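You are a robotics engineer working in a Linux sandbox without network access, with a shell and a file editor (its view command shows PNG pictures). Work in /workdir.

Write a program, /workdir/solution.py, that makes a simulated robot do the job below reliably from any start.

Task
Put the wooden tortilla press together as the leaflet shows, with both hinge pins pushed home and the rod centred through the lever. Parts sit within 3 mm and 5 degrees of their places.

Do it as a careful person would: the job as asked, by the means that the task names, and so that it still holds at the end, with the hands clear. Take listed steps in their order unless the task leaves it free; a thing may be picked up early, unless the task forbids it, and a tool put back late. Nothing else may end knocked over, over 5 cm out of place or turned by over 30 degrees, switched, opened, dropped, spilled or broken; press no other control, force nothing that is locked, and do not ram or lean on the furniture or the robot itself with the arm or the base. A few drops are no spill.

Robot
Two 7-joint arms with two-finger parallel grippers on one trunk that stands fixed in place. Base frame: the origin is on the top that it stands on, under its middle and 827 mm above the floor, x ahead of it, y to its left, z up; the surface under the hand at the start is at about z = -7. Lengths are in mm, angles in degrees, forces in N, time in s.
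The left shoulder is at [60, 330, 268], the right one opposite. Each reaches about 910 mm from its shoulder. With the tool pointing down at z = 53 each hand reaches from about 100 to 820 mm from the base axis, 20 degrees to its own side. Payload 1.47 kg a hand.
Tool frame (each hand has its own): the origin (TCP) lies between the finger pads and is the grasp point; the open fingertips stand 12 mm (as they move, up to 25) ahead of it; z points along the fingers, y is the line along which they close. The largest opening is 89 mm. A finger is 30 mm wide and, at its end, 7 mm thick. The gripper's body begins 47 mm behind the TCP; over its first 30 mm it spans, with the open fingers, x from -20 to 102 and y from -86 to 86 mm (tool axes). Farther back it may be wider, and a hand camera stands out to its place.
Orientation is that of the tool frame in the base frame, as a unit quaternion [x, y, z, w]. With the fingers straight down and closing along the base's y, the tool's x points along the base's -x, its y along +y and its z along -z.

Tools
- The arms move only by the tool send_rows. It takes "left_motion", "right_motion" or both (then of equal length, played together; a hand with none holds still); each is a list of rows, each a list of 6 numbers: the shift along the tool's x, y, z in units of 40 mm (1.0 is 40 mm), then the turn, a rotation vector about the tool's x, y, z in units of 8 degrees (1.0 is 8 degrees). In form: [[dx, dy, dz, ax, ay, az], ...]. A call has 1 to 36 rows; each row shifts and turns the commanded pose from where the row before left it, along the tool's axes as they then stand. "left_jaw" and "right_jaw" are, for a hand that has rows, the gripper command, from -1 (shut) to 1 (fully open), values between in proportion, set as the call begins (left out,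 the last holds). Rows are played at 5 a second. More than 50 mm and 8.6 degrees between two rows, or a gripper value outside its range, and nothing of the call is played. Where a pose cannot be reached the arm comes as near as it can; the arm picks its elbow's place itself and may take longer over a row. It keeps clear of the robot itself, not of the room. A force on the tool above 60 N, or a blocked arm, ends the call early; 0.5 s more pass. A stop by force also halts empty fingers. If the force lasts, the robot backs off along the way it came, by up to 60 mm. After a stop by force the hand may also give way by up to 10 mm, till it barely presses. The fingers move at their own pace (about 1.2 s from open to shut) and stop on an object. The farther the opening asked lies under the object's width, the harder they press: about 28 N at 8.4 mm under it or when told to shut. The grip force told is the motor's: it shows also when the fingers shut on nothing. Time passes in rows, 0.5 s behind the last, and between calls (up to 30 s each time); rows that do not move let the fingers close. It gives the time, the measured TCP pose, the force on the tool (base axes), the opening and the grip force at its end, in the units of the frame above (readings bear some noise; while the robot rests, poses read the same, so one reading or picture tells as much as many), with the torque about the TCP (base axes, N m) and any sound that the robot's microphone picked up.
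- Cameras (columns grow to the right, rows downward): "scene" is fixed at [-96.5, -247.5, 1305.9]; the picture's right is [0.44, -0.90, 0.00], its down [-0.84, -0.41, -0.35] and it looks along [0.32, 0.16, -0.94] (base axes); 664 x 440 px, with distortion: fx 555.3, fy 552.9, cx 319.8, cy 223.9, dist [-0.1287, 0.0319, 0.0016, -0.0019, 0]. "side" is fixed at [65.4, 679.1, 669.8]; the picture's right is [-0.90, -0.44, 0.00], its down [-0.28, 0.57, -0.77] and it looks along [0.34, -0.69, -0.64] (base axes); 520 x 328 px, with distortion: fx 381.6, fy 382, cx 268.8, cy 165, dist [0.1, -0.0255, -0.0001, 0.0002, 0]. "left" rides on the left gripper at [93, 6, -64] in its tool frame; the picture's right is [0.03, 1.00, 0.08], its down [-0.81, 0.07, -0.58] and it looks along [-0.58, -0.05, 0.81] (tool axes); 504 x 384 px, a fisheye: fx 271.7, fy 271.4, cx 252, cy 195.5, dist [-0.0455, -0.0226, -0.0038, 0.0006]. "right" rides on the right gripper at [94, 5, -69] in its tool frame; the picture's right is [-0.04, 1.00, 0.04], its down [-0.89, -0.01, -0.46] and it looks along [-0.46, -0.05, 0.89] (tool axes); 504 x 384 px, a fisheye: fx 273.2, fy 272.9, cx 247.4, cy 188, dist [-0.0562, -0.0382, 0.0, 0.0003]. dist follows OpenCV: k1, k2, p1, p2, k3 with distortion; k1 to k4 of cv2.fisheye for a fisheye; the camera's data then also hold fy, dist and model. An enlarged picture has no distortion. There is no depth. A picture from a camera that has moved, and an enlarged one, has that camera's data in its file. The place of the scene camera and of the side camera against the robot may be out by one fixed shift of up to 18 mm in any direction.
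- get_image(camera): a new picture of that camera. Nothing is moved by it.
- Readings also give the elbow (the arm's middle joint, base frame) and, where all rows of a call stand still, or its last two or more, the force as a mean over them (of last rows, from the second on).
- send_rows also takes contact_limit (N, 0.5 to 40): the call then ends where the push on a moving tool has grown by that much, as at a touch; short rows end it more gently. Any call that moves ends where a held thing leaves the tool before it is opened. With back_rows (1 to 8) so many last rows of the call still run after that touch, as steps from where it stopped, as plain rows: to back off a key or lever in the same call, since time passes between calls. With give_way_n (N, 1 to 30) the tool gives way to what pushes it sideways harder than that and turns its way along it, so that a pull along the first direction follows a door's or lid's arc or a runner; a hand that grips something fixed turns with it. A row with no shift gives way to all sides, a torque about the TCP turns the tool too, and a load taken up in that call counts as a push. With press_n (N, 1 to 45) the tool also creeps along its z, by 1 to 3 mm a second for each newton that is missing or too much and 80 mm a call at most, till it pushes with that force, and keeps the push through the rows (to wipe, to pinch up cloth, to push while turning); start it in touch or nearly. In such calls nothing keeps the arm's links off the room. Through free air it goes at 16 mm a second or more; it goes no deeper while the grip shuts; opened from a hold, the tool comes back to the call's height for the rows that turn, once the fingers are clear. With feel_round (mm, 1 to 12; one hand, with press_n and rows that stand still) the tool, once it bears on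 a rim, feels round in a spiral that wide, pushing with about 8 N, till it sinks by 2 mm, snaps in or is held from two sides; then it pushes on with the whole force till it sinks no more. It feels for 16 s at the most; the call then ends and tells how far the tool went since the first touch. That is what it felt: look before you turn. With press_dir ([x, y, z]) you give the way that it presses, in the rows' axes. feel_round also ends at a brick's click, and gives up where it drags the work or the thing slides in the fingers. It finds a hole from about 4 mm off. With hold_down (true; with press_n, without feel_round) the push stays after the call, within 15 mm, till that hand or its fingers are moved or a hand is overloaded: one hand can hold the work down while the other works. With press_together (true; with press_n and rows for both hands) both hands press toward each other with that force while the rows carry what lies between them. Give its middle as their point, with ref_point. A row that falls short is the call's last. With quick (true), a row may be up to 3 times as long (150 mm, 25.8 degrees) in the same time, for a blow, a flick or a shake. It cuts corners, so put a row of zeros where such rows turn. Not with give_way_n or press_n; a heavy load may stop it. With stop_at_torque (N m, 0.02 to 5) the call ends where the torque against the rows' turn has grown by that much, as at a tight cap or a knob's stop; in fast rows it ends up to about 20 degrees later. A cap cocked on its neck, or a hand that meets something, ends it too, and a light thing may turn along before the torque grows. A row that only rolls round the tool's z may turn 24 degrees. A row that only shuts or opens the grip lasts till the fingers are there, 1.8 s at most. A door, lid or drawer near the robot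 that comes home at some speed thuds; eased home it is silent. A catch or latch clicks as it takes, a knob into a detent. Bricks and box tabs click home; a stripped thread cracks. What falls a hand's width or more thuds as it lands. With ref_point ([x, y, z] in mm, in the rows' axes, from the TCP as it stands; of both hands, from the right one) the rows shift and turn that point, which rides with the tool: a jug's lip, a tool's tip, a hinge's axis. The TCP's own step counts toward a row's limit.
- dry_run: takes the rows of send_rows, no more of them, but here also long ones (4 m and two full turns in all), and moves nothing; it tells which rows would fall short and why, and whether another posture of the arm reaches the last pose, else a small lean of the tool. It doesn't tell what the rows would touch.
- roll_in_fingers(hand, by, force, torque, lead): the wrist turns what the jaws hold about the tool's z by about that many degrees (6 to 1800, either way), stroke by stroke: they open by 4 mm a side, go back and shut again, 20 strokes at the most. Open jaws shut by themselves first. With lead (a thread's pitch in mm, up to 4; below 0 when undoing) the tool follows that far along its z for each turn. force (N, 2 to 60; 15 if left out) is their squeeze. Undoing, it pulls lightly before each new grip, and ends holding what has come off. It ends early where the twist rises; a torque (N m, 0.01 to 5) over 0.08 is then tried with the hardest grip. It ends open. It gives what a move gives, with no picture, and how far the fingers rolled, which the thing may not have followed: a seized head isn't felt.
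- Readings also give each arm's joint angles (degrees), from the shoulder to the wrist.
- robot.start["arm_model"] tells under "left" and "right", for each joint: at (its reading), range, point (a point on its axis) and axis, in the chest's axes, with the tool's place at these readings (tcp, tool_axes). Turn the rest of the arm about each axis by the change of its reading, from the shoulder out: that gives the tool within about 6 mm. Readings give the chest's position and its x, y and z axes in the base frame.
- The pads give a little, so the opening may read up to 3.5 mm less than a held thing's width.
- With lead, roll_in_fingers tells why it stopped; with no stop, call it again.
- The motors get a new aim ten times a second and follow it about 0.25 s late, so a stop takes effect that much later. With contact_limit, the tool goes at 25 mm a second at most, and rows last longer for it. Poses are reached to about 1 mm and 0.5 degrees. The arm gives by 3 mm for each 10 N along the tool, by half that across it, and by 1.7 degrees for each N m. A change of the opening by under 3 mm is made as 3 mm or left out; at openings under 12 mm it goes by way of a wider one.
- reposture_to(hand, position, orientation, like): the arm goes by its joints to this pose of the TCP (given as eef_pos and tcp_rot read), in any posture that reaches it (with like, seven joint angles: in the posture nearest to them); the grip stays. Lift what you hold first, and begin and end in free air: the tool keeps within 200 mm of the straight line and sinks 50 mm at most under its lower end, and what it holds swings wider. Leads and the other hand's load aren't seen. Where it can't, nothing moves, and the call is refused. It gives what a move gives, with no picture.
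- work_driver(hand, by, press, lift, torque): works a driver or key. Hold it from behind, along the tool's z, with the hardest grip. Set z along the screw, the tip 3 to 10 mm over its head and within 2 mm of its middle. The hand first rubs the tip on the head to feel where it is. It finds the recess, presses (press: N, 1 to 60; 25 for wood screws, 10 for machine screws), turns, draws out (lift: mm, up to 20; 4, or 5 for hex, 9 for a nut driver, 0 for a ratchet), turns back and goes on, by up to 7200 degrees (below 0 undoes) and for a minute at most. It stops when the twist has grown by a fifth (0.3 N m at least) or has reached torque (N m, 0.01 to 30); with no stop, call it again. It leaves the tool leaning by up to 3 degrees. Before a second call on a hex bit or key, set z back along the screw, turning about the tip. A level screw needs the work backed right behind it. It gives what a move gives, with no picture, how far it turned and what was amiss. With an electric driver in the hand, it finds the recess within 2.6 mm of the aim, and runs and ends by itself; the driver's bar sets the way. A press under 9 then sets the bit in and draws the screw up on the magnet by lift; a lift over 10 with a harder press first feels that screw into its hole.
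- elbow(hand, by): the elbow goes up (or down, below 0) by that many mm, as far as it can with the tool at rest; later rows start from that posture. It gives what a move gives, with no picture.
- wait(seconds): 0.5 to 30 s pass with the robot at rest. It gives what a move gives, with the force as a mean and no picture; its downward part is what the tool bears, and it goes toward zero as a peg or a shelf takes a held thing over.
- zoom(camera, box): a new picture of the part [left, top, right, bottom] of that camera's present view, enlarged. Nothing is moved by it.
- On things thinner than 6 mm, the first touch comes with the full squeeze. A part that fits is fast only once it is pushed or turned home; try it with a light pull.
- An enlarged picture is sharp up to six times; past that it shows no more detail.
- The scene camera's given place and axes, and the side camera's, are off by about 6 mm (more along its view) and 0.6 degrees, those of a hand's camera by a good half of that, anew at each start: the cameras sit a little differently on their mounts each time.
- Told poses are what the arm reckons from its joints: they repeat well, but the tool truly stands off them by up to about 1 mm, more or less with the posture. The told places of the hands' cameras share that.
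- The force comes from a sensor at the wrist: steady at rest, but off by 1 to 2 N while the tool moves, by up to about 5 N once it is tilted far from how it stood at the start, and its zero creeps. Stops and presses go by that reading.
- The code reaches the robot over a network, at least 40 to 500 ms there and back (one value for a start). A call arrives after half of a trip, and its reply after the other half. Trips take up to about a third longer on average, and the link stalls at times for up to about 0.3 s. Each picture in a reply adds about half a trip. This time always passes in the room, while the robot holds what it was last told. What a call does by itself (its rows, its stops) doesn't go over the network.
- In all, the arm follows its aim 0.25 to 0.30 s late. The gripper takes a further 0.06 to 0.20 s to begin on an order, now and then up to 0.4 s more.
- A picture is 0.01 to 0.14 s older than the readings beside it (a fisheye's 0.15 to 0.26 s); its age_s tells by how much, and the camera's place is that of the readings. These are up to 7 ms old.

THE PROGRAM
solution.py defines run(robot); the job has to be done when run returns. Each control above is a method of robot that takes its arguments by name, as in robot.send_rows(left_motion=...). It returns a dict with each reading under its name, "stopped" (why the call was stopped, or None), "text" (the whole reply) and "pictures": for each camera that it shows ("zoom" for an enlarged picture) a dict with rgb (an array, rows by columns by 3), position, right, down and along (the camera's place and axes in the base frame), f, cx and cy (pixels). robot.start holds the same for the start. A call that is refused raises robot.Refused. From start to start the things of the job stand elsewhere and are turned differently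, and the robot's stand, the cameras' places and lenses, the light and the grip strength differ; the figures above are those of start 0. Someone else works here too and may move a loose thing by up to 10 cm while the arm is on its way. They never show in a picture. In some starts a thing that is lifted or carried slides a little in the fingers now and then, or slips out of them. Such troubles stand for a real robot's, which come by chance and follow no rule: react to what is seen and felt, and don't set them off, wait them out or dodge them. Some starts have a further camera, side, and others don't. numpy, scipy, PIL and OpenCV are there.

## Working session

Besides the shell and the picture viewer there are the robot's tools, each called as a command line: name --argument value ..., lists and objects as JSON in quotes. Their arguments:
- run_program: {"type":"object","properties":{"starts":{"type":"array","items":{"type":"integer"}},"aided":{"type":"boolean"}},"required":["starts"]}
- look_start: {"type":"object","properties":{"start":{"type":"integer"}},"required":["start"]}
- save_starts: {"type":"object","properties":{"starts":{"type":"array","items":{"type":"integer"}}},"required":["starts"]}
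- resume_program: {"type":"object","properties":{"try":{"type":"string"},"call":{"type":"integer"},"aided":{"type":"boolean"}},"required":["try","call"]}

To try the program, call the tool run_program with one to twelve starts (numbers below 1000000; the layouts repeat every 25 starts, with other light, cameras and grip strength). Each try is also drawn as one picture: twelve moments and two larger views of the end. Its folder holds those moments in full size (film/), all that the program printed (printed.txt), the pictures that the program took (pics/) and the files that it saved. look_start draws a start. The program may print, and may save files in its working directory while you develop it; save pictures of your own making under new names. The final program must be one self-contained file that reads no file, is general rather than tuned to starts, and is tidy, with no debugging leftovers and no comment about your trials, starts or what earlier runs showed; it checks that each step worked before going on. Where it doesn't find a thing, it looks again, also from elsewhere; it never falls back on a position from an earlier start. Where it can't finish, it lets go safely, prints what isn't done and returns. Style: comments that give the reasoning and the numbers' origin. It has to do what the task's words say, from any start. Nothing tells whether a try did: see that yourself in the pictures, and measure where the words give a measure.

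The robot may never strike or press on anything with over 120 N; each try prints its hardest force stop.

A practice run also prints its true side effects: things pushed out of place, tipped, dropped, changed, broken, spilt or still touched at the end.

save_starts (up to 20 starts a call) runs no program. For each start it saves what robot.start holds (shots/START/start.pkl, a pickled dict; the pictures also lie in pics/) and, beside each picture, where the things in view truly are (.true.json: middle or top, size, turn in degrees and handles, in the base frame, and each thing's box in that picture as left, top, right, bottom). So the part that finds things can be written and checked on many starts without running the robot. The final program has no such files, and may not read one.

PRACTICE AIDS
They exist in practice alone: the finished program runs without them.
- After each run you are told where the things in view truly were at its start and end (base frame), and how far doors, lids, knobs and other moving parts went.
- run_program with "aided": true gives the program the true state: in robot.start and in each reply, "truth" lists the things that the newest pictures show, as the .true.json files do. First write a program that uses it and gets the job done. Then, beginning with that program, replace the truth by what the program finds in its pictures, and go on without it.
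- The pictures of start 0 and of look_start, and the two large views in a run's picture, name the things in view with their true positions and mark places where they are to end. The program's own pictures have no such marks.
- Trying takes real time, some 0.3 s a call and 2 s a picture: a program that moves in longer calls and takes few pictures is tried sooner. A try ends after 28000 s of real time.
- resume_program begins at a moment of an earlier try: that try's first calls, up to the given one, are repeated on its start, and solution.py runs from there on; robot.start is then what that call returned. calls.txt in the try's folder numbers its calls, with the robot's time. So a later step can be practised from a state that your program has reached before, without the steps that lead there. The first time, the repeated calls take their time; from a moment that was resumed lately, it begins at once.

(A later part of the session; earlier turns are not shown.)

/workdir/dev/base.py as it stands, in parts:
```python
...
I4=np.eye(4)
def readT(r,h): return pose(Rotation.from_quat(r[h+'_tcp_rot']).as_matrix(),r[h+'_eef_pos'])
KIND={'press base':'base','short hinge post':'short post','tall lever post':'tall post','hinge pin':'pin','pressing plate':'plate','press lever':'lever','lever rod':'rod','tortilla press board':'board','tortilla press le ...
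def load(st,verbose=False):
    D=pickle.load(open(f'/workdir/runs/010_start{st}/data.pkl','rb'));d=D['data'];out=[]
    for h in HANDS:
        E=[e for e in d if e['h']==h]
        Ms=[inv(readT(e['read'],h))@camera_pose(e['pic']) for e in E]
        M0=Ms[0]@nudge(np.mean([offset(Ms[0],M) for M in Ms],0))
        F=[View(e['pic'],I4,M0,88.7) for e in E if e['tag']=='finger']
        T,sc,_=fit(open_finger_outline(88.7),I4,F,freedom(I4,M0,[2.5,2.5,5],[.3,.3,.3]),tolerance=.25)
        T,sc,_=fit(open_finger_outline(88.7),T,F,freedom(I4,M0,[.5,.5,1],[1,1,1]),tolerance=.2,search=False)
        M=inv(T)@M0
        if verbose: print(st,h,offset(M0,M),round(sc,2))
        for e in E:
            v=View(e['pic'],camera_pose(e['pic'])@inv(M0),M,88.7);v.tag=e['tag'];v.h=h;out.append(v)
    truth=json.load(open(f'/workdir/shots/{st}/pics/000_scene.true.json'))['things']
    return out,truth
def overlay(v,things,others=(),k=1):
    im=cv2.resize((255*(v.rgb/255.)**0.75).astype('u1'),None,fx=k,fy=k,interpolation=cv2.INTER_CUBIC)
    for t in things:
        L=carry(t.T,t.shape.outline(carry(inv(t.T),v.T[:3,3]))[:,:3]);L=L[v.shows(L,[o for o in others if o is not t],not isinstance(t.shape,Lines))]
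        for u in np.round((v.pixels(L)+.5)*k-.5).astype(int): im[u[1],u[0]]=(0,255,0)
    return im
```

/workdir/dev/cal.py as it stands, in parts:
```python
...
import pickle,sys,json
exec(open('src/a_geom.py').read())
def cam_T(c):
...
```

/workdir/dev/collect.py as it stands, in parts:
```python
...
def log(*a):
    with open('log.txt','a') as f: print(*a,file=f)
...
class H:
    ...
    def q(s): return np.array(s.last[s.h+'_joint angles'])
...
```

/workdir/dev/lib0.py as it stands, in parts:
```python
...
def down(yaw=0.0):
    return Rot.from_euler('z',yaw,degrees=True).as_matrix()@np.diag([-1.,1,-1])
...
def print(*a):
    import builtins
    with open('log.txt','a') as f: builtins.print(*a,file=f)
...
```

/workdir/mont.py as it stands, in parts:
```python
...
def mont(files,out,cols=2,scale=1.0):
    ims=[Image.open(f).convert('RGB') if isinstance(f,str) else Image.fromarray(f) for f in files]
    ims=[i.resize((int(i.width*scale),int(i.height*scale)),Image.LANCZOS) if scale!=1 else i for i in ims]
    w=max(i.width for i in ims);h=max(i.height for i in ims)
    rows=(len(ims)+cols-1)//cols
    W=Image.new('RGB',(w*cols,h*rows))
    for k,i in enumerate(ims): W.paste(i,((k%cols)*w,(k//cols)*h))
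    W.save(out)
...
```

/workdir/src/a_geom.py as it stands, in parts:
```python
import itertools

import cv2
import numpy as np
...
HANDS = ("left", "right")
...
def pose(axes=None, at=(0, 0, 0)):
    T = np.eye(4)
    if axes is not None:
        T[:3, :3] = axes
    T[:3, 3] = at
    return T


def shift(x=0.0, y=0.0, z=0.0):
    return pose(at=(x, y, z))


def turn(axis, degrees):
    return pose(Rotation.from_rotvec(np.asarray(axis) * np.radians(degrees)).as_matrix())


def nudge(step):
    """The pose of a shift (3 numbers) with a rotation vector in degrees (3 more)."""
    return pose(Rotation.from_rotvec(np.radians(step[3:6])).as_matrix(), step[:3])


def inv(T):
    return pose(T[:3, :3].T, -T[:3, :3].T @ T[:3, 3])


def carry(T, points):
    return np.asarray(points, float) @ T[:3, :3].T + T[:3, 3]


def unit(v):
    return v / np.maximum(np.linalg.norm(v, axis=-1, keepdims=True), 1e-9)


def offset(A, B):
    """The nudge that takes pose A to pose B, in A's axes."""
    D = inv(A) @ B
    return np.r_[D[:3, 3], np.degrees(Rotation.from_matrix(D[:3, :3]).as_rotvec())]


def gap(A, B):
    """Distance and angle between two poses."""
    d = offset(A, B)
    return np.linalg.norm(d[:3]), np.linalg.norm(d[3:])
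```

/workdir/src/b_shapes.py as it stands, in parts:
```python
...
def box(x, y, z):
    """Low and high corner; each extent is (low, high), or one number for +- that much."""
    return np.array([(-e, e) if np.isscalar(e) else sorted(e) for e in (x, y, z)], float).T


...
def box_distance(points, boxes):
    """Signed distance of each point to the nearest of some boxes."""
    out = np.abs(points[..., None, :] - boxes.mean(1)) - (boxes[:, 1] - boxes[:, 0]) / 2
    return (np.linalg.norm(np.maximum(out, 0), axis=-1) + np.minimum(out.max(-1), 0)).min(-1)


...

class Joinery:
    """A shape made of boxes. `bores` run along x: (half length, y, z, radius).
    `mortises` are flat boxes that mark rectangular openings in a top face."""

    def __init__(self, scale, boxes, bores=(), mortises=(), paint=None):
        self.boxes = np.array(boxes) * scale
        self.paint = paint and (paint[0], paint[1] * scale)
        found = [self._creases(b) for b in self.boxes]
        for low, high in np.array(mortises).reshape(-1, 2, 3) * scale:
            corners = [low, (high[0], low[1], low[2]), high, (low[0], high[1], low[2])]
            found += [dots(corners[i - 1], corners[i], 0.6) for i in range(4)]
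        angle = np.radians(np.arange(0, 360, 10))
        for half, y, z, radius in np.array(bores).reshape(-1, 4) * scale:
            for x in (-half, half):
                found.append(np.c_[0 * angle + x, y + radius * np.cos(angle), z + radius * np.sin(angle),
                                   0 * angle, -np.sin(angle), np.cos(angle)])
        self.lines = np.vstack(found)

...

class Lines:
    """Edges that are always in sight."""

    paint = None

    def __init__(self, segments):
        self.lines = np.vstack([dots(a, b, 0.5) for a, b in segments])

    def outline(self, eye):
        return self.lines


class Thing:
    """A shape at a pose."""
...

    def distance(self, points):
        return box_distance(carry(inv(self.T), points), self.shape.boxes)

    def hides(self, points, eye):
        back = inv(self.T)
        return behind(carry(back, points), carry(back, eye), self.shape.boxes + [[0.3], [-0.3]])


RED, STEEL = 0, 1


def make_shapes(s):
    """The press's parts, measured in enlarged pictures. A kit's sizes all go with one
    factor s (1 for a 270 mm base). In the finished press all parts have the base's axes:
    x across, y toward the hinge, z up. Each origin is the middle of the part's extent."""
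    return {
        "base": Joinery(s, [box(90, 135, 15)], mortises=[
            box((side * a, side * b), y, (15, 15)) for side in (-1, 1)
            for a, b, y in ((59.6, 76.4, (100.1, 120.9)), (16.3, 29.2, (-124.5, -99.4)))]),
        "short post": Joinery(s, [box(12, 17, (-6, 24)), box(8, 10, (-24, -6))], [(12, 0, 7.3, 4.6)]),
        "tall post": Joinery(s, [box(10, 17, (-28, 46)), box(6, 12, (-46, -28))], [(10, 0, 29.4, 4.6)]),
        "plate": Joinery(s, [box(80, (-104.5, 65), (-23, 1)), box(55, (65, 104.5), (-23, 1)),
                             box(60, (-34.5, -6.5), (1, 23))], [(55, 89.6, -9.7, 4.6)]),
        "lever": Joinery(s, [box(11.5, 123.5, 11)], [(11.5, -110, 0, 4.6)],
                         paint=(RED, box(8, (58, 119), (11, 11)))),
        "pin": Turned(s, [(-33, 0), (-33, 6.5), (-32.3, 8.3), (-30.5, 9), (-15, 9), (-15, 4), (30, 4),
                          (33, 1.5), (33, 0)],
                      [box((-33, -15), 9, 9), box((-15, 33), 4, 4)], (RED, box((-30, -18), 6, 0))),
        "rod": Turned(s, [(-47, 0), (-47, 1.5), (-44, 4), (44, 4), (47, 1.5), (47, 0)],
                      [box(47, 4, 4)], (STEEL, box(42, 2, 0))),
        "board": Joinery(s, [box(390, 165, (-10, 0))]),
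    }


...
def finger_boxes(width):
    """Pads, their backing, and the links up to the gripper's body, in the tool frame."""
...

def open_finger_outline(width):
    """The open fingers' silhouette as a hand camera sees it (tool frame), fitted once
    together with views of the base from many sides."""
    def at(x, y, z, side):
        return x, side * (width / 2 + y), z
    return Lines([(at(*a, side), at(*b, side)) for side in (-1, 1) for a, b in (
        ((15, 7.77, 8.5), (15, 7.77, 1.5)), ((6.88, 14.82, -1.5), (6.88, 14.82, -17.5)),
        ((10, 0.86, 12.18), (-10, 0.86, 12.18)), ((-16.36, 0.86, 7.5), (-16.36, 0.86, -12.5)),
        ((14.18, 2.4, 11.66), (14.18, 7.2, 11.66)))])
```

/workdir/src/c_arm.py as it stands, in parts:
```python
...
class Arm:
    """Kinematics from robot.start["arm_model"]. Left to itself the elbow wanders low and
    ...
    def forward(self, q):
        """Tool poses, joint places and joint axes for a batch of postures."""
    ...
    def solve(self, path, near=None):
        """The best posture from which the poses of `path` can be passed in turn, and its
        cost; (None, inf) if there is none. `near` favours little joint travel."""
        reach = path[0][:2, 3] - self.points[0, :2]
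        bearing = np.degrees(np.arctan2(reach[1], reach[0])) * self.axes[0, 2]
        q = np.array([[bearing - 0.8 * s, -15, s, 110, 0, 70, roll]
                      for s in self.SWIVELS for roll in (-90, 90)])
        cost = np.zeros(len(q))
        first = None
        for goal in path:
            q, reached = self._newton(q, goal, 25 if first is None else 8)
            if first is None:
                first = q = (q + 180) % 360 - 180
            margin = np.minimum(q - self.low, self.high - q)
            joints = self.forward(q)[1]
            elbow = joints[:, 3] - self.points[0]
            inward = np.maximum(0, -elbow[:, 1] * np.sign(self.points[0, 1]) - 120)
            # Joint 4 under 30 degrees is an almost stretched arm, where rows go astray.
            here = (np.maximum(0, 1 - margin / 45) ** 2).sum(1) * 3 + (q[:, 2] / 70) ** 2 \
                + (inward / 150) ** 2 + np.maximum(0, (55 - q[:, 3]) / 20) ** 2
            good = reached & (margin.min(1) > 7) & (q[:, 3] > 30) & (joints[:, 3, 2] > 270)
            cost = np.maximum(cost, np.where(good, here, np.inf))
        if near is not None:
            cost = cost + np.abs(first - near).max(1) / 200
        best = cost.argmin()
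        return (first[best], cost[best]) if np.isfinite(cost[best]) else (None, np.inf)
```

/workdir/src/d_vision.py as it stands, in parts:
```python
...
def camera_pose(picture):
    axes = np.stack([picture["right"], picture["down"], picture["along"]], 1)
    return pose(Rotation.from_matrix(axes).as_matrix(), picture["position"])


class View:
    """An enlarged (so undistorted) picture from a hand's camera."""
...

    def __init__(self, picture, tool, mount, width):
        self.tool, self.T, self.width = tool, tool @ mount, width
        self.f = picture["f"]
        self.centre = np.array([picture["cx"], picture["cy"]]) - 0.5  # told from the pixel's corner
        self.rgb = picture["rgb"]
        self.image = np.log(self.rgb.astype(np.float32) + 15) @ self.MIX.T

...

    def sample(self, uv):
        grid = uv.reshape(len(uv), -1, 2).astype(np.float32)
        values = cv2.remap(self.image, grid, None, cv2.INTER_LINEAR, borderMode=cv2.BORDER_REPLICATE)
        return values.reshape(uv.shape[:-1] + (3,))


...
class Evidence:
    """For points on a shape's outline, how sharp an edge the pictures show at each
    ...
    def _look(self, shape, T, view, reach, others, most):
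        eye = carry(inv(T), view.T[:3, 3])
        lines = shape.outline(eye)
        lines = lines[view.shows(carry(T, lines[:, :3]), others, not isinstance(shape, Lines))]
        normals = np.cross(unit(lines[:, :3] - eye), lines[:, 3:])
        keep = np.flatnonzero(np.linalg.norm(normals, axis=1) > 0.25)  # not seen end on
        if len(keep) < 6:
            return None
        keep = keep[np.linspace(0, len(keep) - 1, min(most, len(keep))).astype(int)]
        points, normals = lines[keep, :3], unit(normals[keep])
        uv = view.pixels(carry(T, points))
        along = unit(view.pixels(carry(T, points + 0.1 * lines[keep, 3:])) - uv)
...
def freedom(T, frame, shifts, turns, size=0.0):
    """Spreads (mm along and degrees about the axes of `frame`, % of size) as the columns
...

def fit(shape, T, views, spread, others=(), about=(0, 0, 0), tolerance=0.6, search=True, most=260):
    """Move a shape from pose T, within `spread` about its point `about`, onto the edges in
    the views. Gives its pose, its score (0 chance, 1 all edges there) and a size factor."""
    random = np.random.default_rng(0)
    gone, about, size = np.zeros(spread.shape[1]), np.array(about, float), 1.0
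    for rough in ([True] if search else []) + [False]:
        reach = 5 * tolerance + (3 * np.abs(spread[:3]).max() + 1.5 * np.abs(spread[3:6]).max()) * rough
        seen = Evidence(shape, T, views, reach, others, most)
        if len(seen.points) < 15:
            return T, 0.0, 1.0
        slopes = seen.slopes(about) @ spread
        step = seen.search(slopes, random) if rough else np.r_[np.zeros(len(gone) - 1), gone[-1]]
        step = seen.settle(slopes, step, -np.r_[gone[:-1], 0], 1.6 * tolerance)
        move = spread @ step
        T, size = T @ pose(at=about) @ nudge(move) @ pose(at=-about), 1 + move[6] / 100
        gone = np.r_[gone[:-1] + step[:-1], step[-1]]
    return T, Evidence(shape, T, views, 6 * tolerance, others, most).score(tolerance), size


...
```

View /workdir/v/a.png

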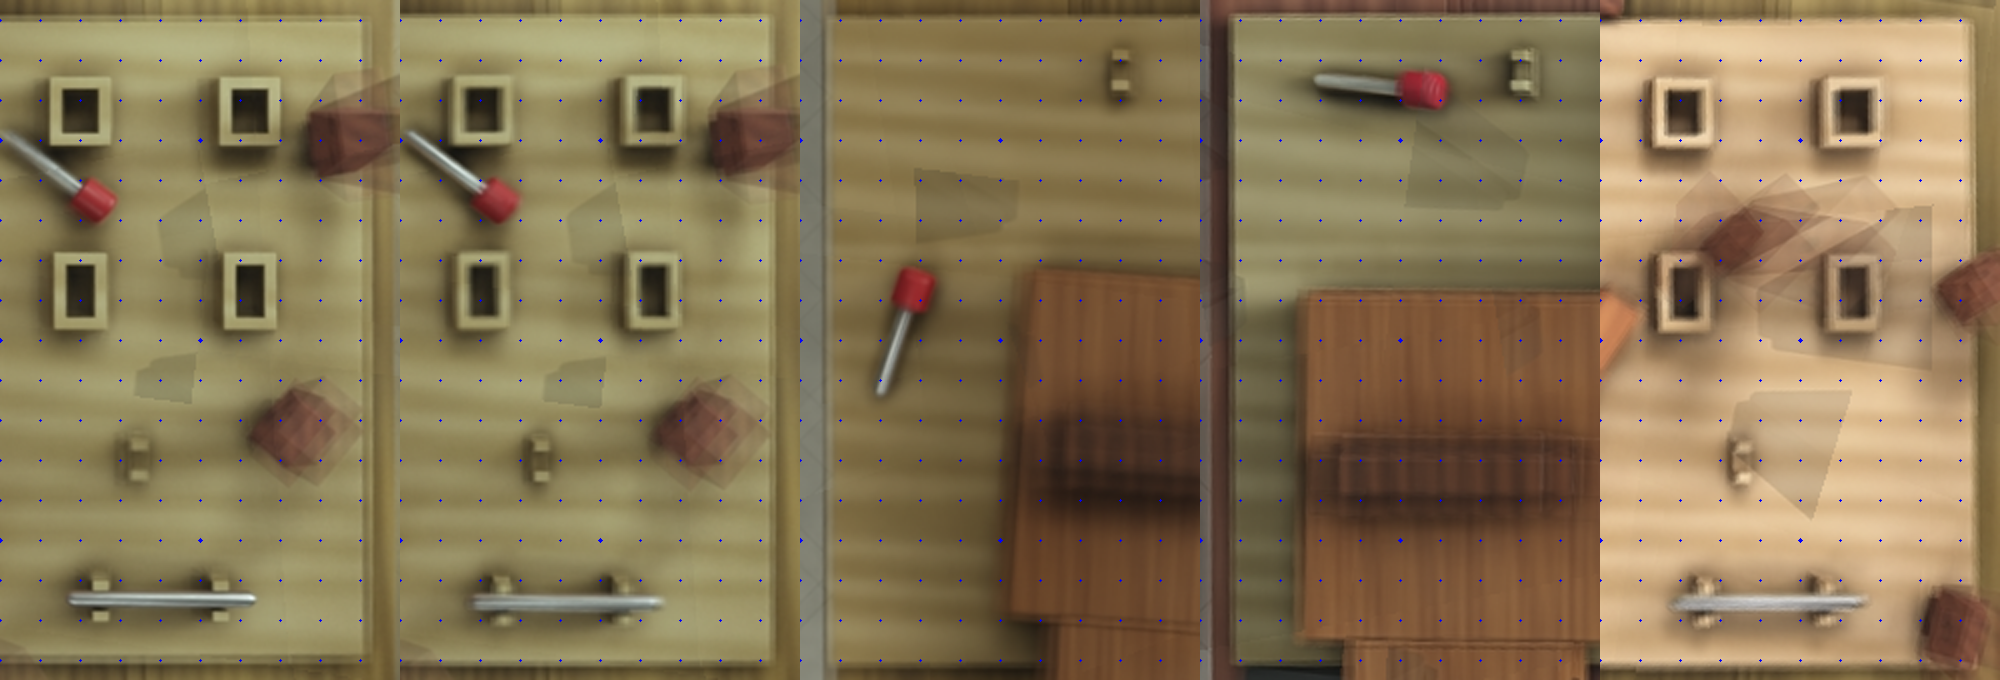

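```bash
cd /workdir
cat > /tmp/t.py <<'E'
exec(open('dev/base.py').read())
for st in range(0,12,2):
  D=pickle.load(open(f'/workdir/runs/010_start{st}/data.pkl','rb'));d=D['data']
  for h in HANDS:
    E=[e for e in d if e['h']==h]
    Ms=[inv(readT(e['read'],h))@camera_pose(e['pic']) for e in E]
    c=D['start']['pictures'][h]
    print(st,h,np.std([offset(Ms[0],M) for M in Ms],0).round(3)*100,Ms[0][:3,3],Ms[0][:3,2],c['f'],c['rgb'].shape)
print(E[3]['read']);print({k:v for k,v in E[3]['pic'].items() if k!='rgb'})
print(D['start']['arm_model']['left'])
E
python /tmp/t.py; head -c 1500 runs/010_start0/log.txt
```

```text
0 left [16.7 17.3 15.2  6.   4.6  2.7] [ 92.39   5.67 -64.91] [-0.58 -0.05  0.81] 271.7 (384, 504, 3)
0 right [15.2 16.2 14.9  4.1  3.8  4.4] [ 94.29   5.11 -69.29] [-0.46 -0.05  0.89] 273.2 (384, 504, 3)
2 left [16.  15.1 15.6  2.8  5.3  3.5] [ 90.56   2.11 -66.1 ] [-0.55 -0.03  0.84] 272.7 (384, 504, 3)
2 right [11.7 16.2 14.2  6.8  4.5  2.9] [ 92.66   3.72 -65.29] [-0.54 -0.03  0.84] 277.7 (384, 504, 3)
4 left [17.8 12.3 16.8  4.9  3.4  3.8] [ 86.98  -0.01 -63.59] [-0.55 -0.04  0.83] 266.6 (384, 504, 3)
4 right [16.9 23.4 22.   2.5  5.2  4.7] [ 86.16   5.33 -64.13] [-0.47  0.04  0.88] 263.4 (384, 504, 3)
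6 left [18.   8.4  8.6  3.   4.3  4.5] [ 91.24  -5.28 -69.39] [-0.48  0.04  0.88] 280.0 (384, 504, 3)
6 right [ 9.8 11.5 10.2  3.1  4.   3.1] [ 96.5   -5.06 -68.1 ] [-0.59 -0.06  0.81] 275.8 (384, 504, 3)
8 left [12.9 16.8 18.   4.   2.9  5.7] [ 87.76   4.73 -68.84] [-0.52 -0.    0.86] 273.2 (384, 504, 3)
8 right [19.9 14.5  5.4  3.9  4.4  4.4] [ 91.75   4.28 -67.98] [-0.58 -0.04  0.82] 266.8 (384, 504, 3)
10 left [22.7 12.  12.3  4.9  2.   5.8] [ 92.17  -4.97 -66.16] [-0.45  0.06  0.89] 264.6 (384, 504, 3)
10 right [18.4 15.  14.3  5.   4.1  4.1] [ 92.46   3.21 -67.46] [-0.55  0.    0.84] 272.0 (384, 504, 3)
{'stopped': None, 'text': 'time_s: 57.9\nleft_eef_pos: [100.8, 800.0, 250.0]\nleft_tcp_rot: [1.0, -0.003, 0.001, -0.001]\nleft_ft_force: [-0.1, 0.1, 0.0]\nleft_mean force: [-0.19, 0.03, -0.08]\nleft_torque: [-0.01, 0.0, 0.0]\nleft_width: 88.9\nleft_grip_force: 0.1\nleft_joint angles: [-69.9, -0.5, -15.1, 113.8, 0.0, 66.5, -85.3]\nleft_elbow: [63.9, 380.1, 561.0]\nright_eef_pos: [372.4, -87.6, 314.0]\nright_tcp_rot: [0.705, 0.705, 0.05, -0.048]\nright_ft_force: [0.1, -0.2, -0.3]\nright_mean force: [0.11, -0.13, -0.26]\nright_torque: [0.03, 0.03, 0.01]\nright_width: 88.9\nright_grip_force: 0.2\nright_joint angles: [33.5, -20.3, 0.6, 124.4, 7.1, 71.3, -58.0]\nright_elbow: [16.0, -357.9, 561.0]\nchest position: [0.0, -0.1, 268.2]\nchest axes: [[1.0, 0.0, 0.0], [0.0, 1.0, 0.0], [0.0, 0.0, 1.0]]', 'time_s': 57.9, 'left_eef_pos': [100.8, 800.0, 250.0], 'left_tcp_rot': [1.0, -0.003, 0.001, -0.001], 'left_ft_force': [-0.1, 0.1, 0.0], 'left_mean force': [-0.19, 0.03, -0.08], 'left_torque': [-0.01, 0.0, 0.0], 'left_width': 88.9, 'left_grip_force': 0.1, 'left_joint angles': [-69.9, -0.5, -15.1, 113.8, 0.0, 66.5, -85.3], 'left_elbow': [63.9, 380.1, 561.0], 'right_eef_pos': [372.4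, -87.6, 314.0], 'right_tcp_rot': [0.705, 0.705, 0.05, -0.048], 'right_ft_force': [0.1, -0.2, -0.3], 'right_mean force': [0.11, -0.13, -0.26], 'right_torque': [0.03, 0.03, 0.01], 'right_width': 88.9, 'right_grip_force': 0.2, 'right_joint angles': [33.5, -20.3, 0.6, 124.4, 7.1, 71.3, -58.0], 'right_elbow': [16.0, -357.9, 561.0], 'chest position': [0.0, -0.1, 268.2], 'chest axes': [[1.0, 0.0, 0.0], [0.0, 1.0, 0.0], [0.0, 0.0, 1.0]]}
{'position': array([375.2,  -5.4, 393.9]), 'right': array([ 1.  ,  0.02, -0.  ]), 'down': array([ 0.02, -0.91,  0.42]), 'along': array([ 0.01, -0.42, -0.91]), 'f': 448.5, 'cx': 252.5, 'cy': 367.7, 'age_s': 0.207}
{'at': [44.53, -6.98, -2.54, 107.76, -0.3, 79.29, -137.9], 'range': [[-175.0, 175.0], [-116.0, 118.0], [-175.0, 175.0], [-3.0, 181.0], [-175.0, 175.0], [-95.0, 178.0], [-175.0, 175.0]], 'point': [[60.0, 330.0, 0.0], [60.0, 330.0, 0.0], [34.6, 355.0, 290.9], [73.3, 320.1, 297.2], [334.1, 85.3, 309.3], [334.1, 85.3, 309.3], [390.5, 34.4, 212.2]], 'axis': [[0.0, 0.0, -1.0], [0.7013, 0.7128, 0.0], [0.0867, -0.0853, -0.9926], [0.6693, 0.743, -0.0054], [-0.7292, 0.6583, 0.1871], [0.6701, 0.7423, -0.0002], [0.001, -0.0007, 1.0]], 'slides': [False, False, False, False, False, False, False], 'tcp': [390.3, 34.5, 62.4], 'tool_axes': [[-1.0, -0.0004, 0.001], [-0.0004, 1.0, 0.0007], [-0.001, 0.0007, -1.0]]}
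right [ 100. -800.  250.] [ 1.1   0.    0.1   0.   -0.23 -0.23] [ 1.    0.    0.1   0.   -0.23 -0.23] dq [ 7.  0. -7. -0. -0.  0.  0.] travel 153.0 6.7 6.4
left [480.  88. 311.] [-0.45 -0.09  0.39 -0.12  0.16  0.03] [-0.35  0.1   0.37 -0.13  0.18  0.19] dq [-4. -0.  3.  0.  1.  0. -1.] travel 77.0 11.1 3.9
left [480. 233. 311.] [-0.05  0.71  0.38 -0.11  0.14 -0.13] [-0.11  0.55  0.1  -0.11 -0.02 -0.11] dq [ 1. -0. -1.  0. -0.  0.  0.] travel 20.0 13.8 2.6
left [480. 373. 311.] [-0.32  0.38  0.21 -0.11 -0.02 -0.11] [ 0.39  0.14  0.15 -0.11 -0.18 -0.1 ] dq [ 0.  0. -0. -0. -0.  0.  0.] travel 23.0 16.6 2.2
left [381. 373. 317.] [ 0.01 -0.1  -0.02  0.5   0.11 -0.13] [-0.12 -0.1   0.17  0.33  0.11 -0.06] dq [ 2. -0. -2.  0. -1. -0.  1.] travel 18.0 19.2 2.3
left [381. 233. 317.] [ 0.51  0.2   0.05  0.01 -0.38 -0.08] [-0.1   0.1   0.07  0.01 -0.38 -0.08] dq [ 0. -0. -0.  0. -0.  0.  0.] travel 24.0 22.0 2.4
left [381.  88. 317.] [-0.96 -0.    0.45 -0.   -0.05 -0.  ] [-0.96 -0.    0.45 -0.   -0.05 -0.  ] dq [-0. -0.  0.  0. -0.  0. -0.] travel 21.0 25.9 2.8
left [260.  88. 313.] [ 0.37 -1.12 -0.39  0.19 -0.03  0.  ] [ 0.38 -1.1  -0.49  0.19 -0.03  0.  ] dq [-1.  0.  1. -0.  0. -0. -0.] travel 14.0 29.2 3.2
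left [260. 233. 313.] [ 0.04 -0.95 -0.21  0.12  0.05 -0.08] [ 0.43 -0.95 -0.16  0.03 -0.03 -0.01] dq [ 1.  0. -1. -0. -0. -0.  1.] travel 26.0 32.1 2.6
left [260. 373. 313.] [ 0.2  -0.58 -0.65  0.28  0.21 -0.06] [ 0.58 -0.69 -0.51  0.19 -0.03  0.  ] dq [ 1. -0. -0. -0. -0. -0.  1
```

```bash
cd /workdir && python - <<'E'
s=open('src/b_shapes.py').read()
s=s.replace('''class Joinery:
    """A shape made of boxes. `bores` run along x: (half length, y, z, radius).
    `mortises` are flat boxes that mark rectangular openings in a top face."""

    def __init__(self, scale, boxes, bores=(), mortises=(), paint=None):''','''def placed(T, boxes):
    """Boxes at a pose as solids: for each its middle and its three half edges."""
    half = (boxes[:, 1] - boxes[:, 0]) / 2
    return np.concatenate([carry(T, boxes.mean(1))[:, None], half[:, :, None] * T[:3, :3].T], 1)


def extent(solids, way=Z):
    """The least and the most that solids reach along a direction."""
    along = solids @ way
    half = np.abs(along[:, 1:]).sum(1)
    return (along[:, 0] - half).min(), (along[:, 0] + half).max()


def clearance(A, B, enough=30.0):
    """The gap between two sets of solids by the separating-axis test, below 0 in overlap."""
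    apart = np.abs(A[:, None, 0] - B[:, 0]) - np.abs(A[:, None, 1:]).sum(2) - np.abs(B[:, 1:]).sum(1)
    i, j = np.nonzero(apart.max(2) < enough)
    if not len(i):
        return enough
    edges = np.concatenate([A[i, 1:], B[j, 1:]], 1)
    crossed = np.cross(edges[:, :3, None], edges[:, None, 3:]).reshape(-1, 9, 3)
    axes = unit(np.concatenate([edges, crossed], 1) + 1e-6)
    gaps = np.abs(axes @ (A[i, 0] - B[j, 0])[..., None])[..., 0] - np.abs(axes @ edges.transpose(0, 2, 1)).sum(2)
    return min(enough, gaps.max(1).min())


class Joinery:
    """A shape made of boxes. `bores` run along x: (half length, y, z, radius). `marks` are
    flat boxes whose rims show as edges: mortises, or where paint ends."""

    def __init__(self, scale, boxes, bores=(), marks=(), paint=None):''')
s=s.replace('''        for low, high in np.array(mortises).reshape(-1, 2, 3) * scale:
            corners = [low, (high[0], low[1], low[2]), high, (low[0], high[1], low[2])]''','''        for low, high in np.array(marks).reshape(-1, 2, 3) * scale:
            corners = [low, (high[0], *low[1:]), high, (low[0], *high[1:])]''')
s=s.replace("mortises=[","marks=[")
s=s.replace('''[(11.5, -110, 0, 4.6)],
''','''[(11.5, -110, 0, 4.6)], [box(11.5, (54, 54), 11)],
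''')
s=s.replace('''        "board": Joinery(s, [box(390, 165, (-10, 0))]),
''','''        # The board's top is its z = 0; on it are fixed four sockets and four cradles.
        "board": Joinery(s, [box(390, 165, (-10, 0))] + [
            box(wide, deep, (0, high)) + (x, y, 0) for xs, y, wide, deep, high in (
                ((240, 325), 115, 15.5, 17.5, 15), ((240, 325), 25, 13.5, 19.5, 15),
                ((250, 310), -130, 4, 11, 15), ((270,), -60, 4, 11, 10), ((-240,), 135, 4, 11, 10))
            for x in xs]),
        # An A3 sheet: x along its foot, y up its face.
        "leaflet": Joinery(1, [box(210, (0, 297), (-2, 0))]),
''')
s=s.replace('''    def distance(self, points):
        return box_distance(carry(inv(self.T), points), self.shape.boxes)
''','''    def at(self, T):
        return Thing(self.kind, self.shape, T)

    def solids(self):
        return placed(self.T, self.shape.boxes)
''')
s=s.replace('''RED, STEEL = 0, 1
''','''class Group:
    """Several things as one shape, in the frame of the first."""

    paint = None

    def __init__(self, things):
        self.things = [t.at(inv(things[0].T) @ t.T) for t in things]

    def outline(self, eye):
        found = []
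        for thing in self.things:
            lines = thing.shape.outline(carry(inv(thing.T), eye))
            lines = np.c_[carry(thing.T, lines[:, :3]), lines[:, 3:] @ thing.T[:3, :3].T]
            found.append(lines[~hidden(lines[:, :3], eye, [t for t in self.things if t is not thing])])
        return np.vstack(found)


def hidden(points, eye, things):
    """Which points some things hide. The sight lines begin 2 mm toward the eye, or a
    thing's own support would hide its foot."""
    lifted = points + 2 * unit(eye - points)
    found = np.zeros(len(points), bool)
    for thing in things:
        found |= thing.hides(lifted, eye)
    return found


RED, STEEL = 0, 1
''')
open('src/b_shapes.py','w').write(s)

s=open('src/d_vision.py').read()
a=s.index("    def __init__(self, picture, tool, mount, width):");b=s.index("    def sample(self, uv):")
s=s[:a]+'''    def __init__(self, picture, T, near=()):
        self.T, self.near, self.f = T, list(near), picture["f"]  # near: the gripper and its load
        self.centre = np.array([picture["cx"], picture["cy"]]) - 0.5  # told from the pixel's corner
        self.rgb = picture["rgb"]  # dev
        self.image = np.log(picture["rgb"].astype(np.float32) + 15) @ self.MIX.T

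    def pixels(self, points):
        p = carry(inv(self.T), points)
        return p[..., :2] / np.maximum(p[..., 2:], 1.0) * self.f + self.centre

    def shows(self, points, others=()):
        """Which points are in the frame and hidden neither by the hand nor by a thing."""
        uv = self.pixels(points)
        seen = ((uv > 5) & (uv < np.array(self.image.shape[1::-1]) - 6)).all(1)
        seen[seen] = ~hidden(points[seen], self.T[:3, 3], self.near + list(others))
        return seen

'''+s[b:]
s=s.replace("view.shows(carry(T, lines[:, :3]), others, not isinstance(shape, Lines))","view.shows(carry(T, lines[:, :3]), others)")
open('src/d_vision.py','w').write(s)
s=open('src/c_arm.py').read()
s=s.replace('''            # Joint 4 under 30 degrees is an almost stretched arm, where rows go astray.
''','''            # Joint 4 under 30 degrees is an almost stretched arm, where rows go astray; from
            # 166 on the arm is folded onto itself.
''').replace("(q[:, 3] > 30) &","(q[:, 3] > 30) & (q[:, 3] < 160) &")
open('src/c_arm.py','w').write(s)
s=open('dev/base.py').read()
s=s.replace("View(e['pic'],I4,M0,88.7)","View(e['pic'],M0)").replace("v=View(e['pic'],camera_pose(e['pic'])@inv(M0),M,88.7)","tool=camera_pose(e['pic'])@inv(M0);v=View(e['pic'],tool@M,[gripper_in_sight(tool,88.7)])").replace(",not isinstance(t.shape,Lines))]",")]")
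open('dev/base.py','w').write(s)
s=open('src/b_shapes.py').read()
s=s.replace('''class Lines:''','''class Blocks:
    """A shape that is only ever in the way."""

    def __init__(self, boxes):
        self.boxes = np.array(boxes)


class Lines:''')
s=s.replace('''def open_finger_outline''','''def gripper_in_sight(T, width):
    """What a hand's camera can see of its own gripper."""
    return Thing("gripper", Blocks([*(finger_boxes(width) + [[-0.7], [0.7]]), box((-20, 32), 51, (-90, -46))]), T)


def open_finger_outline''')
open('src/b_shapes.py','w').write(s)
E
cat > /tmp/t.py <<'E'
exec(open('dev/base.py').read())
ims=[]
for st in(0,1):
    V,tr=load(st);s=[t for t in tr if 'board' in t['name']][0]['size'][0]/780;SH=make_shapes(s)
    for name in('press lever','lever rod','hinge pin'):
        W=[v for v in V if isinstance(v.tag,dict) and v.tag['name']==name];t=W[0].tag;W=[w for w in W if w.tag==t];k=KIND[name]
        T0=pose(at=t['centre'])@turn(Z,t['yaw']+180*(k=='pin'))@turn(Y,6*(k=='pin'))
        T,sc,_=fit(SH[k],T0,W,freedom(T0,I4,[1.5,1.5,1],[1,1,1]));print(k,sc,offset(T0,T))
        if st: continue
        for w in W[:2]:
          for P in dict(lever=[(0,54,0),(0,-115,0),(0,115,0)],rod=[(40,0,0)],pin=[(25,0,0),(-24,0,0)])[k]:
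            im=overlay(w,[Thing(k,SH[k],T)],k=5 if k=='lever' else 2);K=5 if k=='lever' else 2
            u=((w.pixels(carry(T,np.array(P)*s))+.5)*K).astype(int);im=np.pad(im,((160,160),(160,160),(0,0)))
            ims.append(im[u[1]:u[1]+320,u[0]:u[0]+320])
mont(ims,'v/a.png',6)
E
python /tmp/t.py
```

```text
lever 0.4923732280731201 [-1.19  0.15 -0.25  0.02 -0.49 -0.61]
rod 0.6749085187911987 [-0.59 -0.04 -0.05 -0.    0.03  0.08]
pin 0.8009695410728455 [-0.41  0.21 -1.3  -0.    0.16 -0.21]
lever 0.46635961532592773 [-0.67  0.13 -0.63  0.08  0.63 -0.72]
rod 0.5279309749603271 [ 0.04 -0.62 -1.68 -0.    0.1   0.19]
pin 0.7656199932098389 [-0.36  1.19  0.98  0.    0.18  0.17]
```

View /workdir/v/a.png

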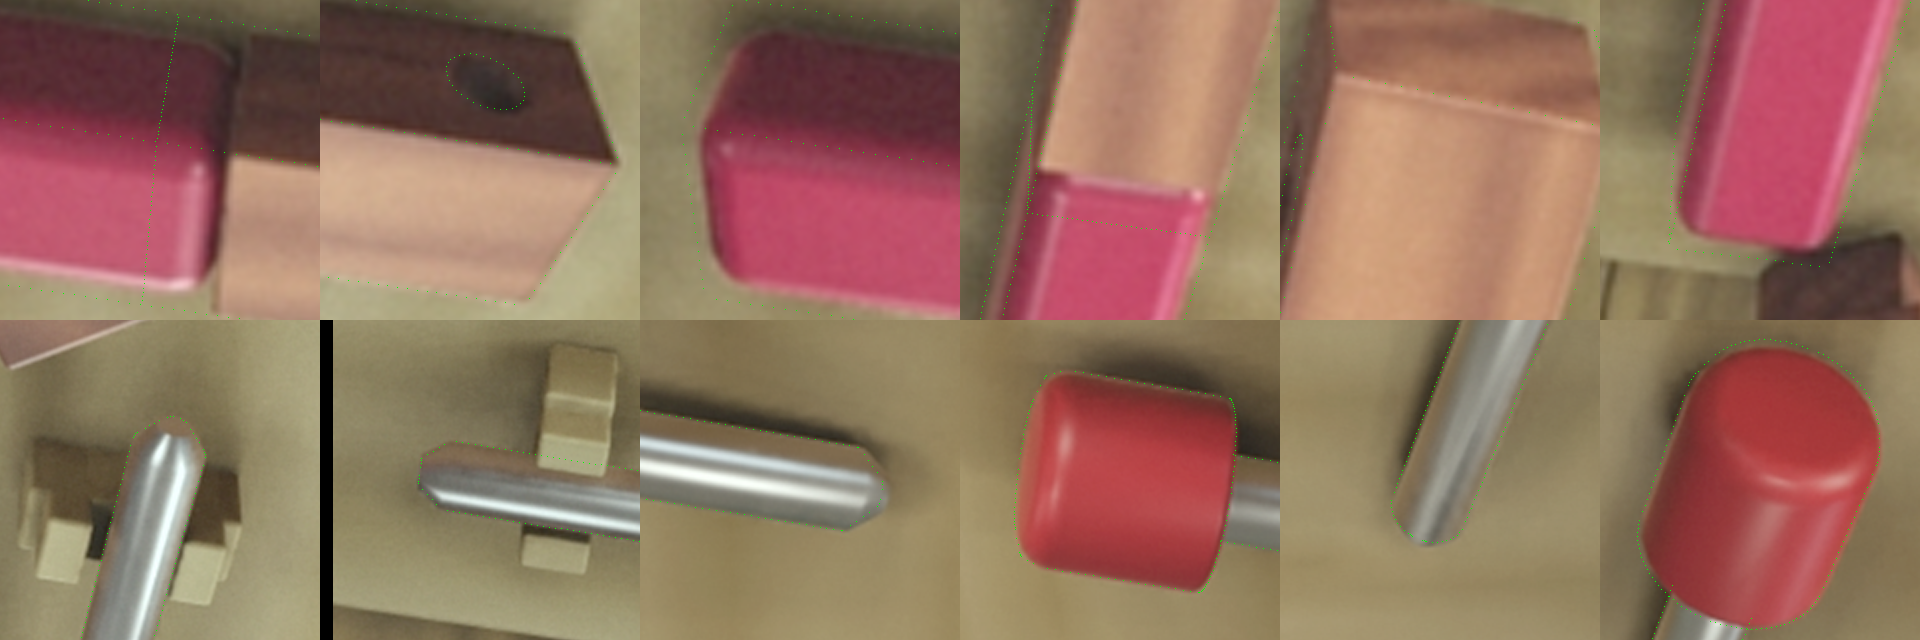

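```bash
cd /workdir && python - <<'E'
s=open('src/b_shapes.py').read()
s=s.replace('''[box(11.5, 123.5, 11)], [(11.5, -110, 0, 4.6)], [box(11.5, (54, 54), 11)],
                         paint=(RED, box(8, (58, 119), (11, 11)))),''','''[box(11.5, (-123.5, 49), 11), box(10.7, (49, 122.7), 10.2)],
                         [(11.5, -110, 0, 4.5)], paint=(RED, box(7, (55, 118), (11, 11)))),''')
s=s.replace("[(-47, 0), (-47, 1.5), (-44, 4), (44, 4), (47, 1.5), (47, 0)]","[(-47, 0), (-47, 1.6), (-43.3, 4), (43.3, 4), (47, 1.6), (47, 0)]")
s=s.replace("(-15, 4), (30, 4),\n                          (33, 1.5)","(-15, 4), (29.3, 4),\n                          (33, 1.6)")
s=s.replace('''`marks` are
    flat boxes whose rims show as edges: mortises, or where paint ends."""''','''`mortises`
    are flat boxes that mark rectangular openings in a top face."""''').replace("marks=","mortises=").replace("np.array(marks)","np.array(mortises)")
open('src/b_shapes.py','w').write(s)
s=open('src/a_geom.py').read()
s=s.replace("import itertools\n","import itertools\nfrom collections import namedtuple\n")
s+='''

def raised(T, by):
    return shift(z=by) @ T


def angle(a, b):
    return np.degrees(np.arccos(np.clip(unit(a) @ unit(b), -1, 1)))


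def lean(T):
    """How far a tool pose points away from straight down."""
    return angle(T[:3, 2], -Z)


DOWN = turn(Y, 180)  # the tool's axes with the fingers straight down
'''
open('src/a_geom.py','w').write(s)
import re
for f in('src/b_shapes.py','src/c_arm.py'):
    s=open(f).read();s=re.sub(r'\bangle\b','phi',s);open(f,'w').write(s)
E
cat > src/f_hand.py <<'E'


# ---------------------------------------------------------------------------
# One hand: its moves and its camera
# ---------------------------------------------------------------------------

class Trouble(Exception):
    """A step did not go as planned."""


class Hand:
    OPEN = 89.0

    def __init__(self, robot, name):
        start = robot.start
        self.robot, self.name = robot, name
        self.arm = Arm(start["arm_model"][name], pose(np.array(start["chest axes"]).T, start["chest position"]))
        self.shoulder = self.arm.points[0]
        self.read(start)
        self.lens = start["pictures"][name]
        self.mount = inv(self.T) @ camera_pose(self.lens)
        self.told_mounts = [self.mount]
        self.calibrated = False
        self.load = None  # the part in the fingers, with its pose in the tool frame
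        x, y, z = self.mount[:3, 3]
        # Gripper body, cable box, wrist, camera and its bracket, each with about 4 mm to spare.
        self.body = np.array([box((-24, 35), 55, (-80, -45)), box((-37, 42), 55, (-160, -75)),
                              box((-59, -30), 22, (-122, -76)), box(48, 48, (-310, -150)),
                              box((x - 26, x + 25), (y - 26, y + 26), (z - 42, z + 9)),
                              box((30, x), (y - 22, y + 22), (-150, z - 20))])

    def read(self, reply):
        self.T = pose(Rotation.from_quat(reply[self.name + "_tcp_rot"]).as_matrix(), reply[self.name + "_eef_pos"])
        self.q = np.array(reply[self.name + "_joint angles"])
        self.width = reply[self.name + "_width"]
        self.force = np.array(reply[self.name + "_ft_force"])
        self.stopped = reply.get("stopped")
        self.reply = reply  # dev

    def solids(self, T, width, load=None):
        solids = placed(T, np.r_[finger_boxes(width), self.body])
        return np.r_[solids, placed(T @ load.T, load.shape.boxes)] if load else solids

    def forearm(self, q):
        """Cubes that cover the wrist's knuckle and the forearm."""
        _, joints, _ = self.arm.forward(q)
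        middles = np.linspace(joints[0, 5], joints[0, 3], 5)
        return placed(pose(), box(45, 45, 45) + middles[:, None])

    def swing(self, q, T):
        """Go by the joints to posture q, which has the tool at T."""
        self.read(self.robot.reposture_to(hand=self.name, position=T[:3, 3].tolist(), like=q.tolist(),
                                          orientation=Rotation.from_matrix(T[:3, :3]).as_quat().tolist()))
        note("  swing", self.name, T[:3, 3].round(), q.round(), (self.q - q).round(), self.stopped, self.reply["time_s"])  # dev

    def send(self, rows, **options):
        self.read(self.robot.send_rows(**{self.name + "_motion": np.asarray(rows).tolist()}, **options))

    def glide(self, goal, speed=120.0, **options):
        """Move in a straight line at `speed` mm/s. A row lasts 0.2 s; its units are 40 mm and
        8 degrees."""
        whole = offset(self.T, goal)
        count = int(np.clip(np.ceil(max(np.linalg.norm(whole[:3]) / (0.2 * speed),
                                        np.linalg.norm(whole[3:]) / 5)), 1, 36))
        poses = [nudge(whole * k / count) for k in range(count + 1)]
        self.send([offset(a, b) / [40, 40, 40, 8, 8, 8] for a, b in zip(poses, poses[1:])], **options)
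        note("  glide", whole.round(1), "err", offset(goal, self.T).round(2), "F", self.force, "w", self.width, self.stopped, self.reply["time_s"])  # dev

    def arrive(self, goal, speed=120.0):
        """Glide, then take out the millimetre by which a move may miss."""
        self.glide(goal, speed)
        for _ in range(2):
            distance, twist = gap(self.T, goal)
            if self.stopped or (distance < 0.45 and twist < 0.25):
                break
            self.glide(goal)

    def jaws(self, width):
        self.send([[0] * 6], **{self.name + "_jaw": float(np.clip(2 * width / self.OPEN - 1, -1, 1))})
        note("  jaws", round(width, 1), self.width, self.reply[self.name + "_grip_force"], self.force, self.reply["time_s"])  # dev

    def rest(self):
        self.read(self.robot.wait(seconds=0.5))

    def window(self, T, point, radius):
        """The box of the fisheye picture that shows a ball round a point, with the tool at T,
        and the share of it that is within the frame."""
        p = carry(inv(T @ self.mount), point)
        if p[2] < 30:
            return None, 0.0
        half = min(radius / p[2], 0.6)
        lens = self.lens
        K = np.array([[lens["f"], 0, lens["cx"]], [0, lens["fy"], lens["cy"]], [0, 0, 1]])
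        corners = p[:2] / p[2] + half * np.array([[[-1.0, -1], [1, -1], [-1, 1], [1, 1]]])
        u, v = np.sort(cv2.fisheye.distortPoints(corners, K, np.array(lens["dist"], float))[0], axis=0).T
        wanted = np.array([[u[1], v[1]], [u[2], v[2]]])
        within = np.clip(wanted, 0, lens["rgb"].shape[1::-1])
        return within.ravel().tolist(), np.diff(within, axis=0).prod() / max(np.diff(wanted, axis=0).prod(), 1)

    def zoom(self, point, radius):
        frame, share = self.window(self.T, point, radius)
        if share < 0.3:
            return None
        picture = self.robot.zoom(camera=self.name, box=frame)["pictures"]["zoom"]
        self.told_mounts.append(inv(self.T) @ camera_pose(picture))
        return picture

    def views(self, point, radius):
        """A list with an enlarged view of a ball round a point; empty if that is out of sight."""
        picture = self.zoom(point, radius)
        if picture is None:
            return []
        # The camera's pose is told with more digits than the tool's, so it gives the tool's.
        told = np.mean(self.told_mounts, 0)
        tool = camera_pose(picture) @ inv(pose(Rotation.from_matrix(told[:3, :3]).as_matrix(), told[:3, 3]))
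        near = [gripper_in_sight(tool, self.width)] + ([self.load.at(tool @ self.load.T)] if self.load else [])
        return [View(picture, tool @ self.mount, near)]

    def calibrate(self):
        """The camera's told place is up to 9 mm out; the open fingers show where it really is."""
        pictures = [self.zoom(carry(self.T, (0, side * 47, 0)), 33) for side in (-1, 1)]
        views = [View(p, self.mount) for p in pictures if p]
        outline = open_finger_outline(88.7)
        T = fit(outline, pose(), views, freedom(pose(), self.mount, (2.5, 2.5, 5), 0.3), tolerance=0.25).T
        T, score, _ = fit(outline, T, views, freedom(pose(), self.mount, (0.5, 0.5, 1), 1), tolerance=0.2,
                          search=False)
        note("calibrate", self.name, round(score, 2), offset(self.mount, inv(T) @ self.mount))  # dev
        if score > 0.6:
            self.mount, self.calibrated = inv(T) @ self.mount, True
E
python - <<'E'
s=open('/workdir/src/d_vision.py').read()
s=s.replace('''def fit(shape''','''Fit = namedtuple("Fit", "T score size")


def fit(shape''').replace("            return T, 0.0, 1.0","            return Fit(T, 0.0, 1.0)").replace("    return T, Evidence(shape, T, views, 6 * tolerance, others, most).score(tolerance), size","    return Fit(T, Evidence(shape, T, views, 6 * tolerance, others, most).score(tolerance), size)")
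open('/workdir/src/d_vision.py','w').write(s)
E
```

```text
(no output)
```

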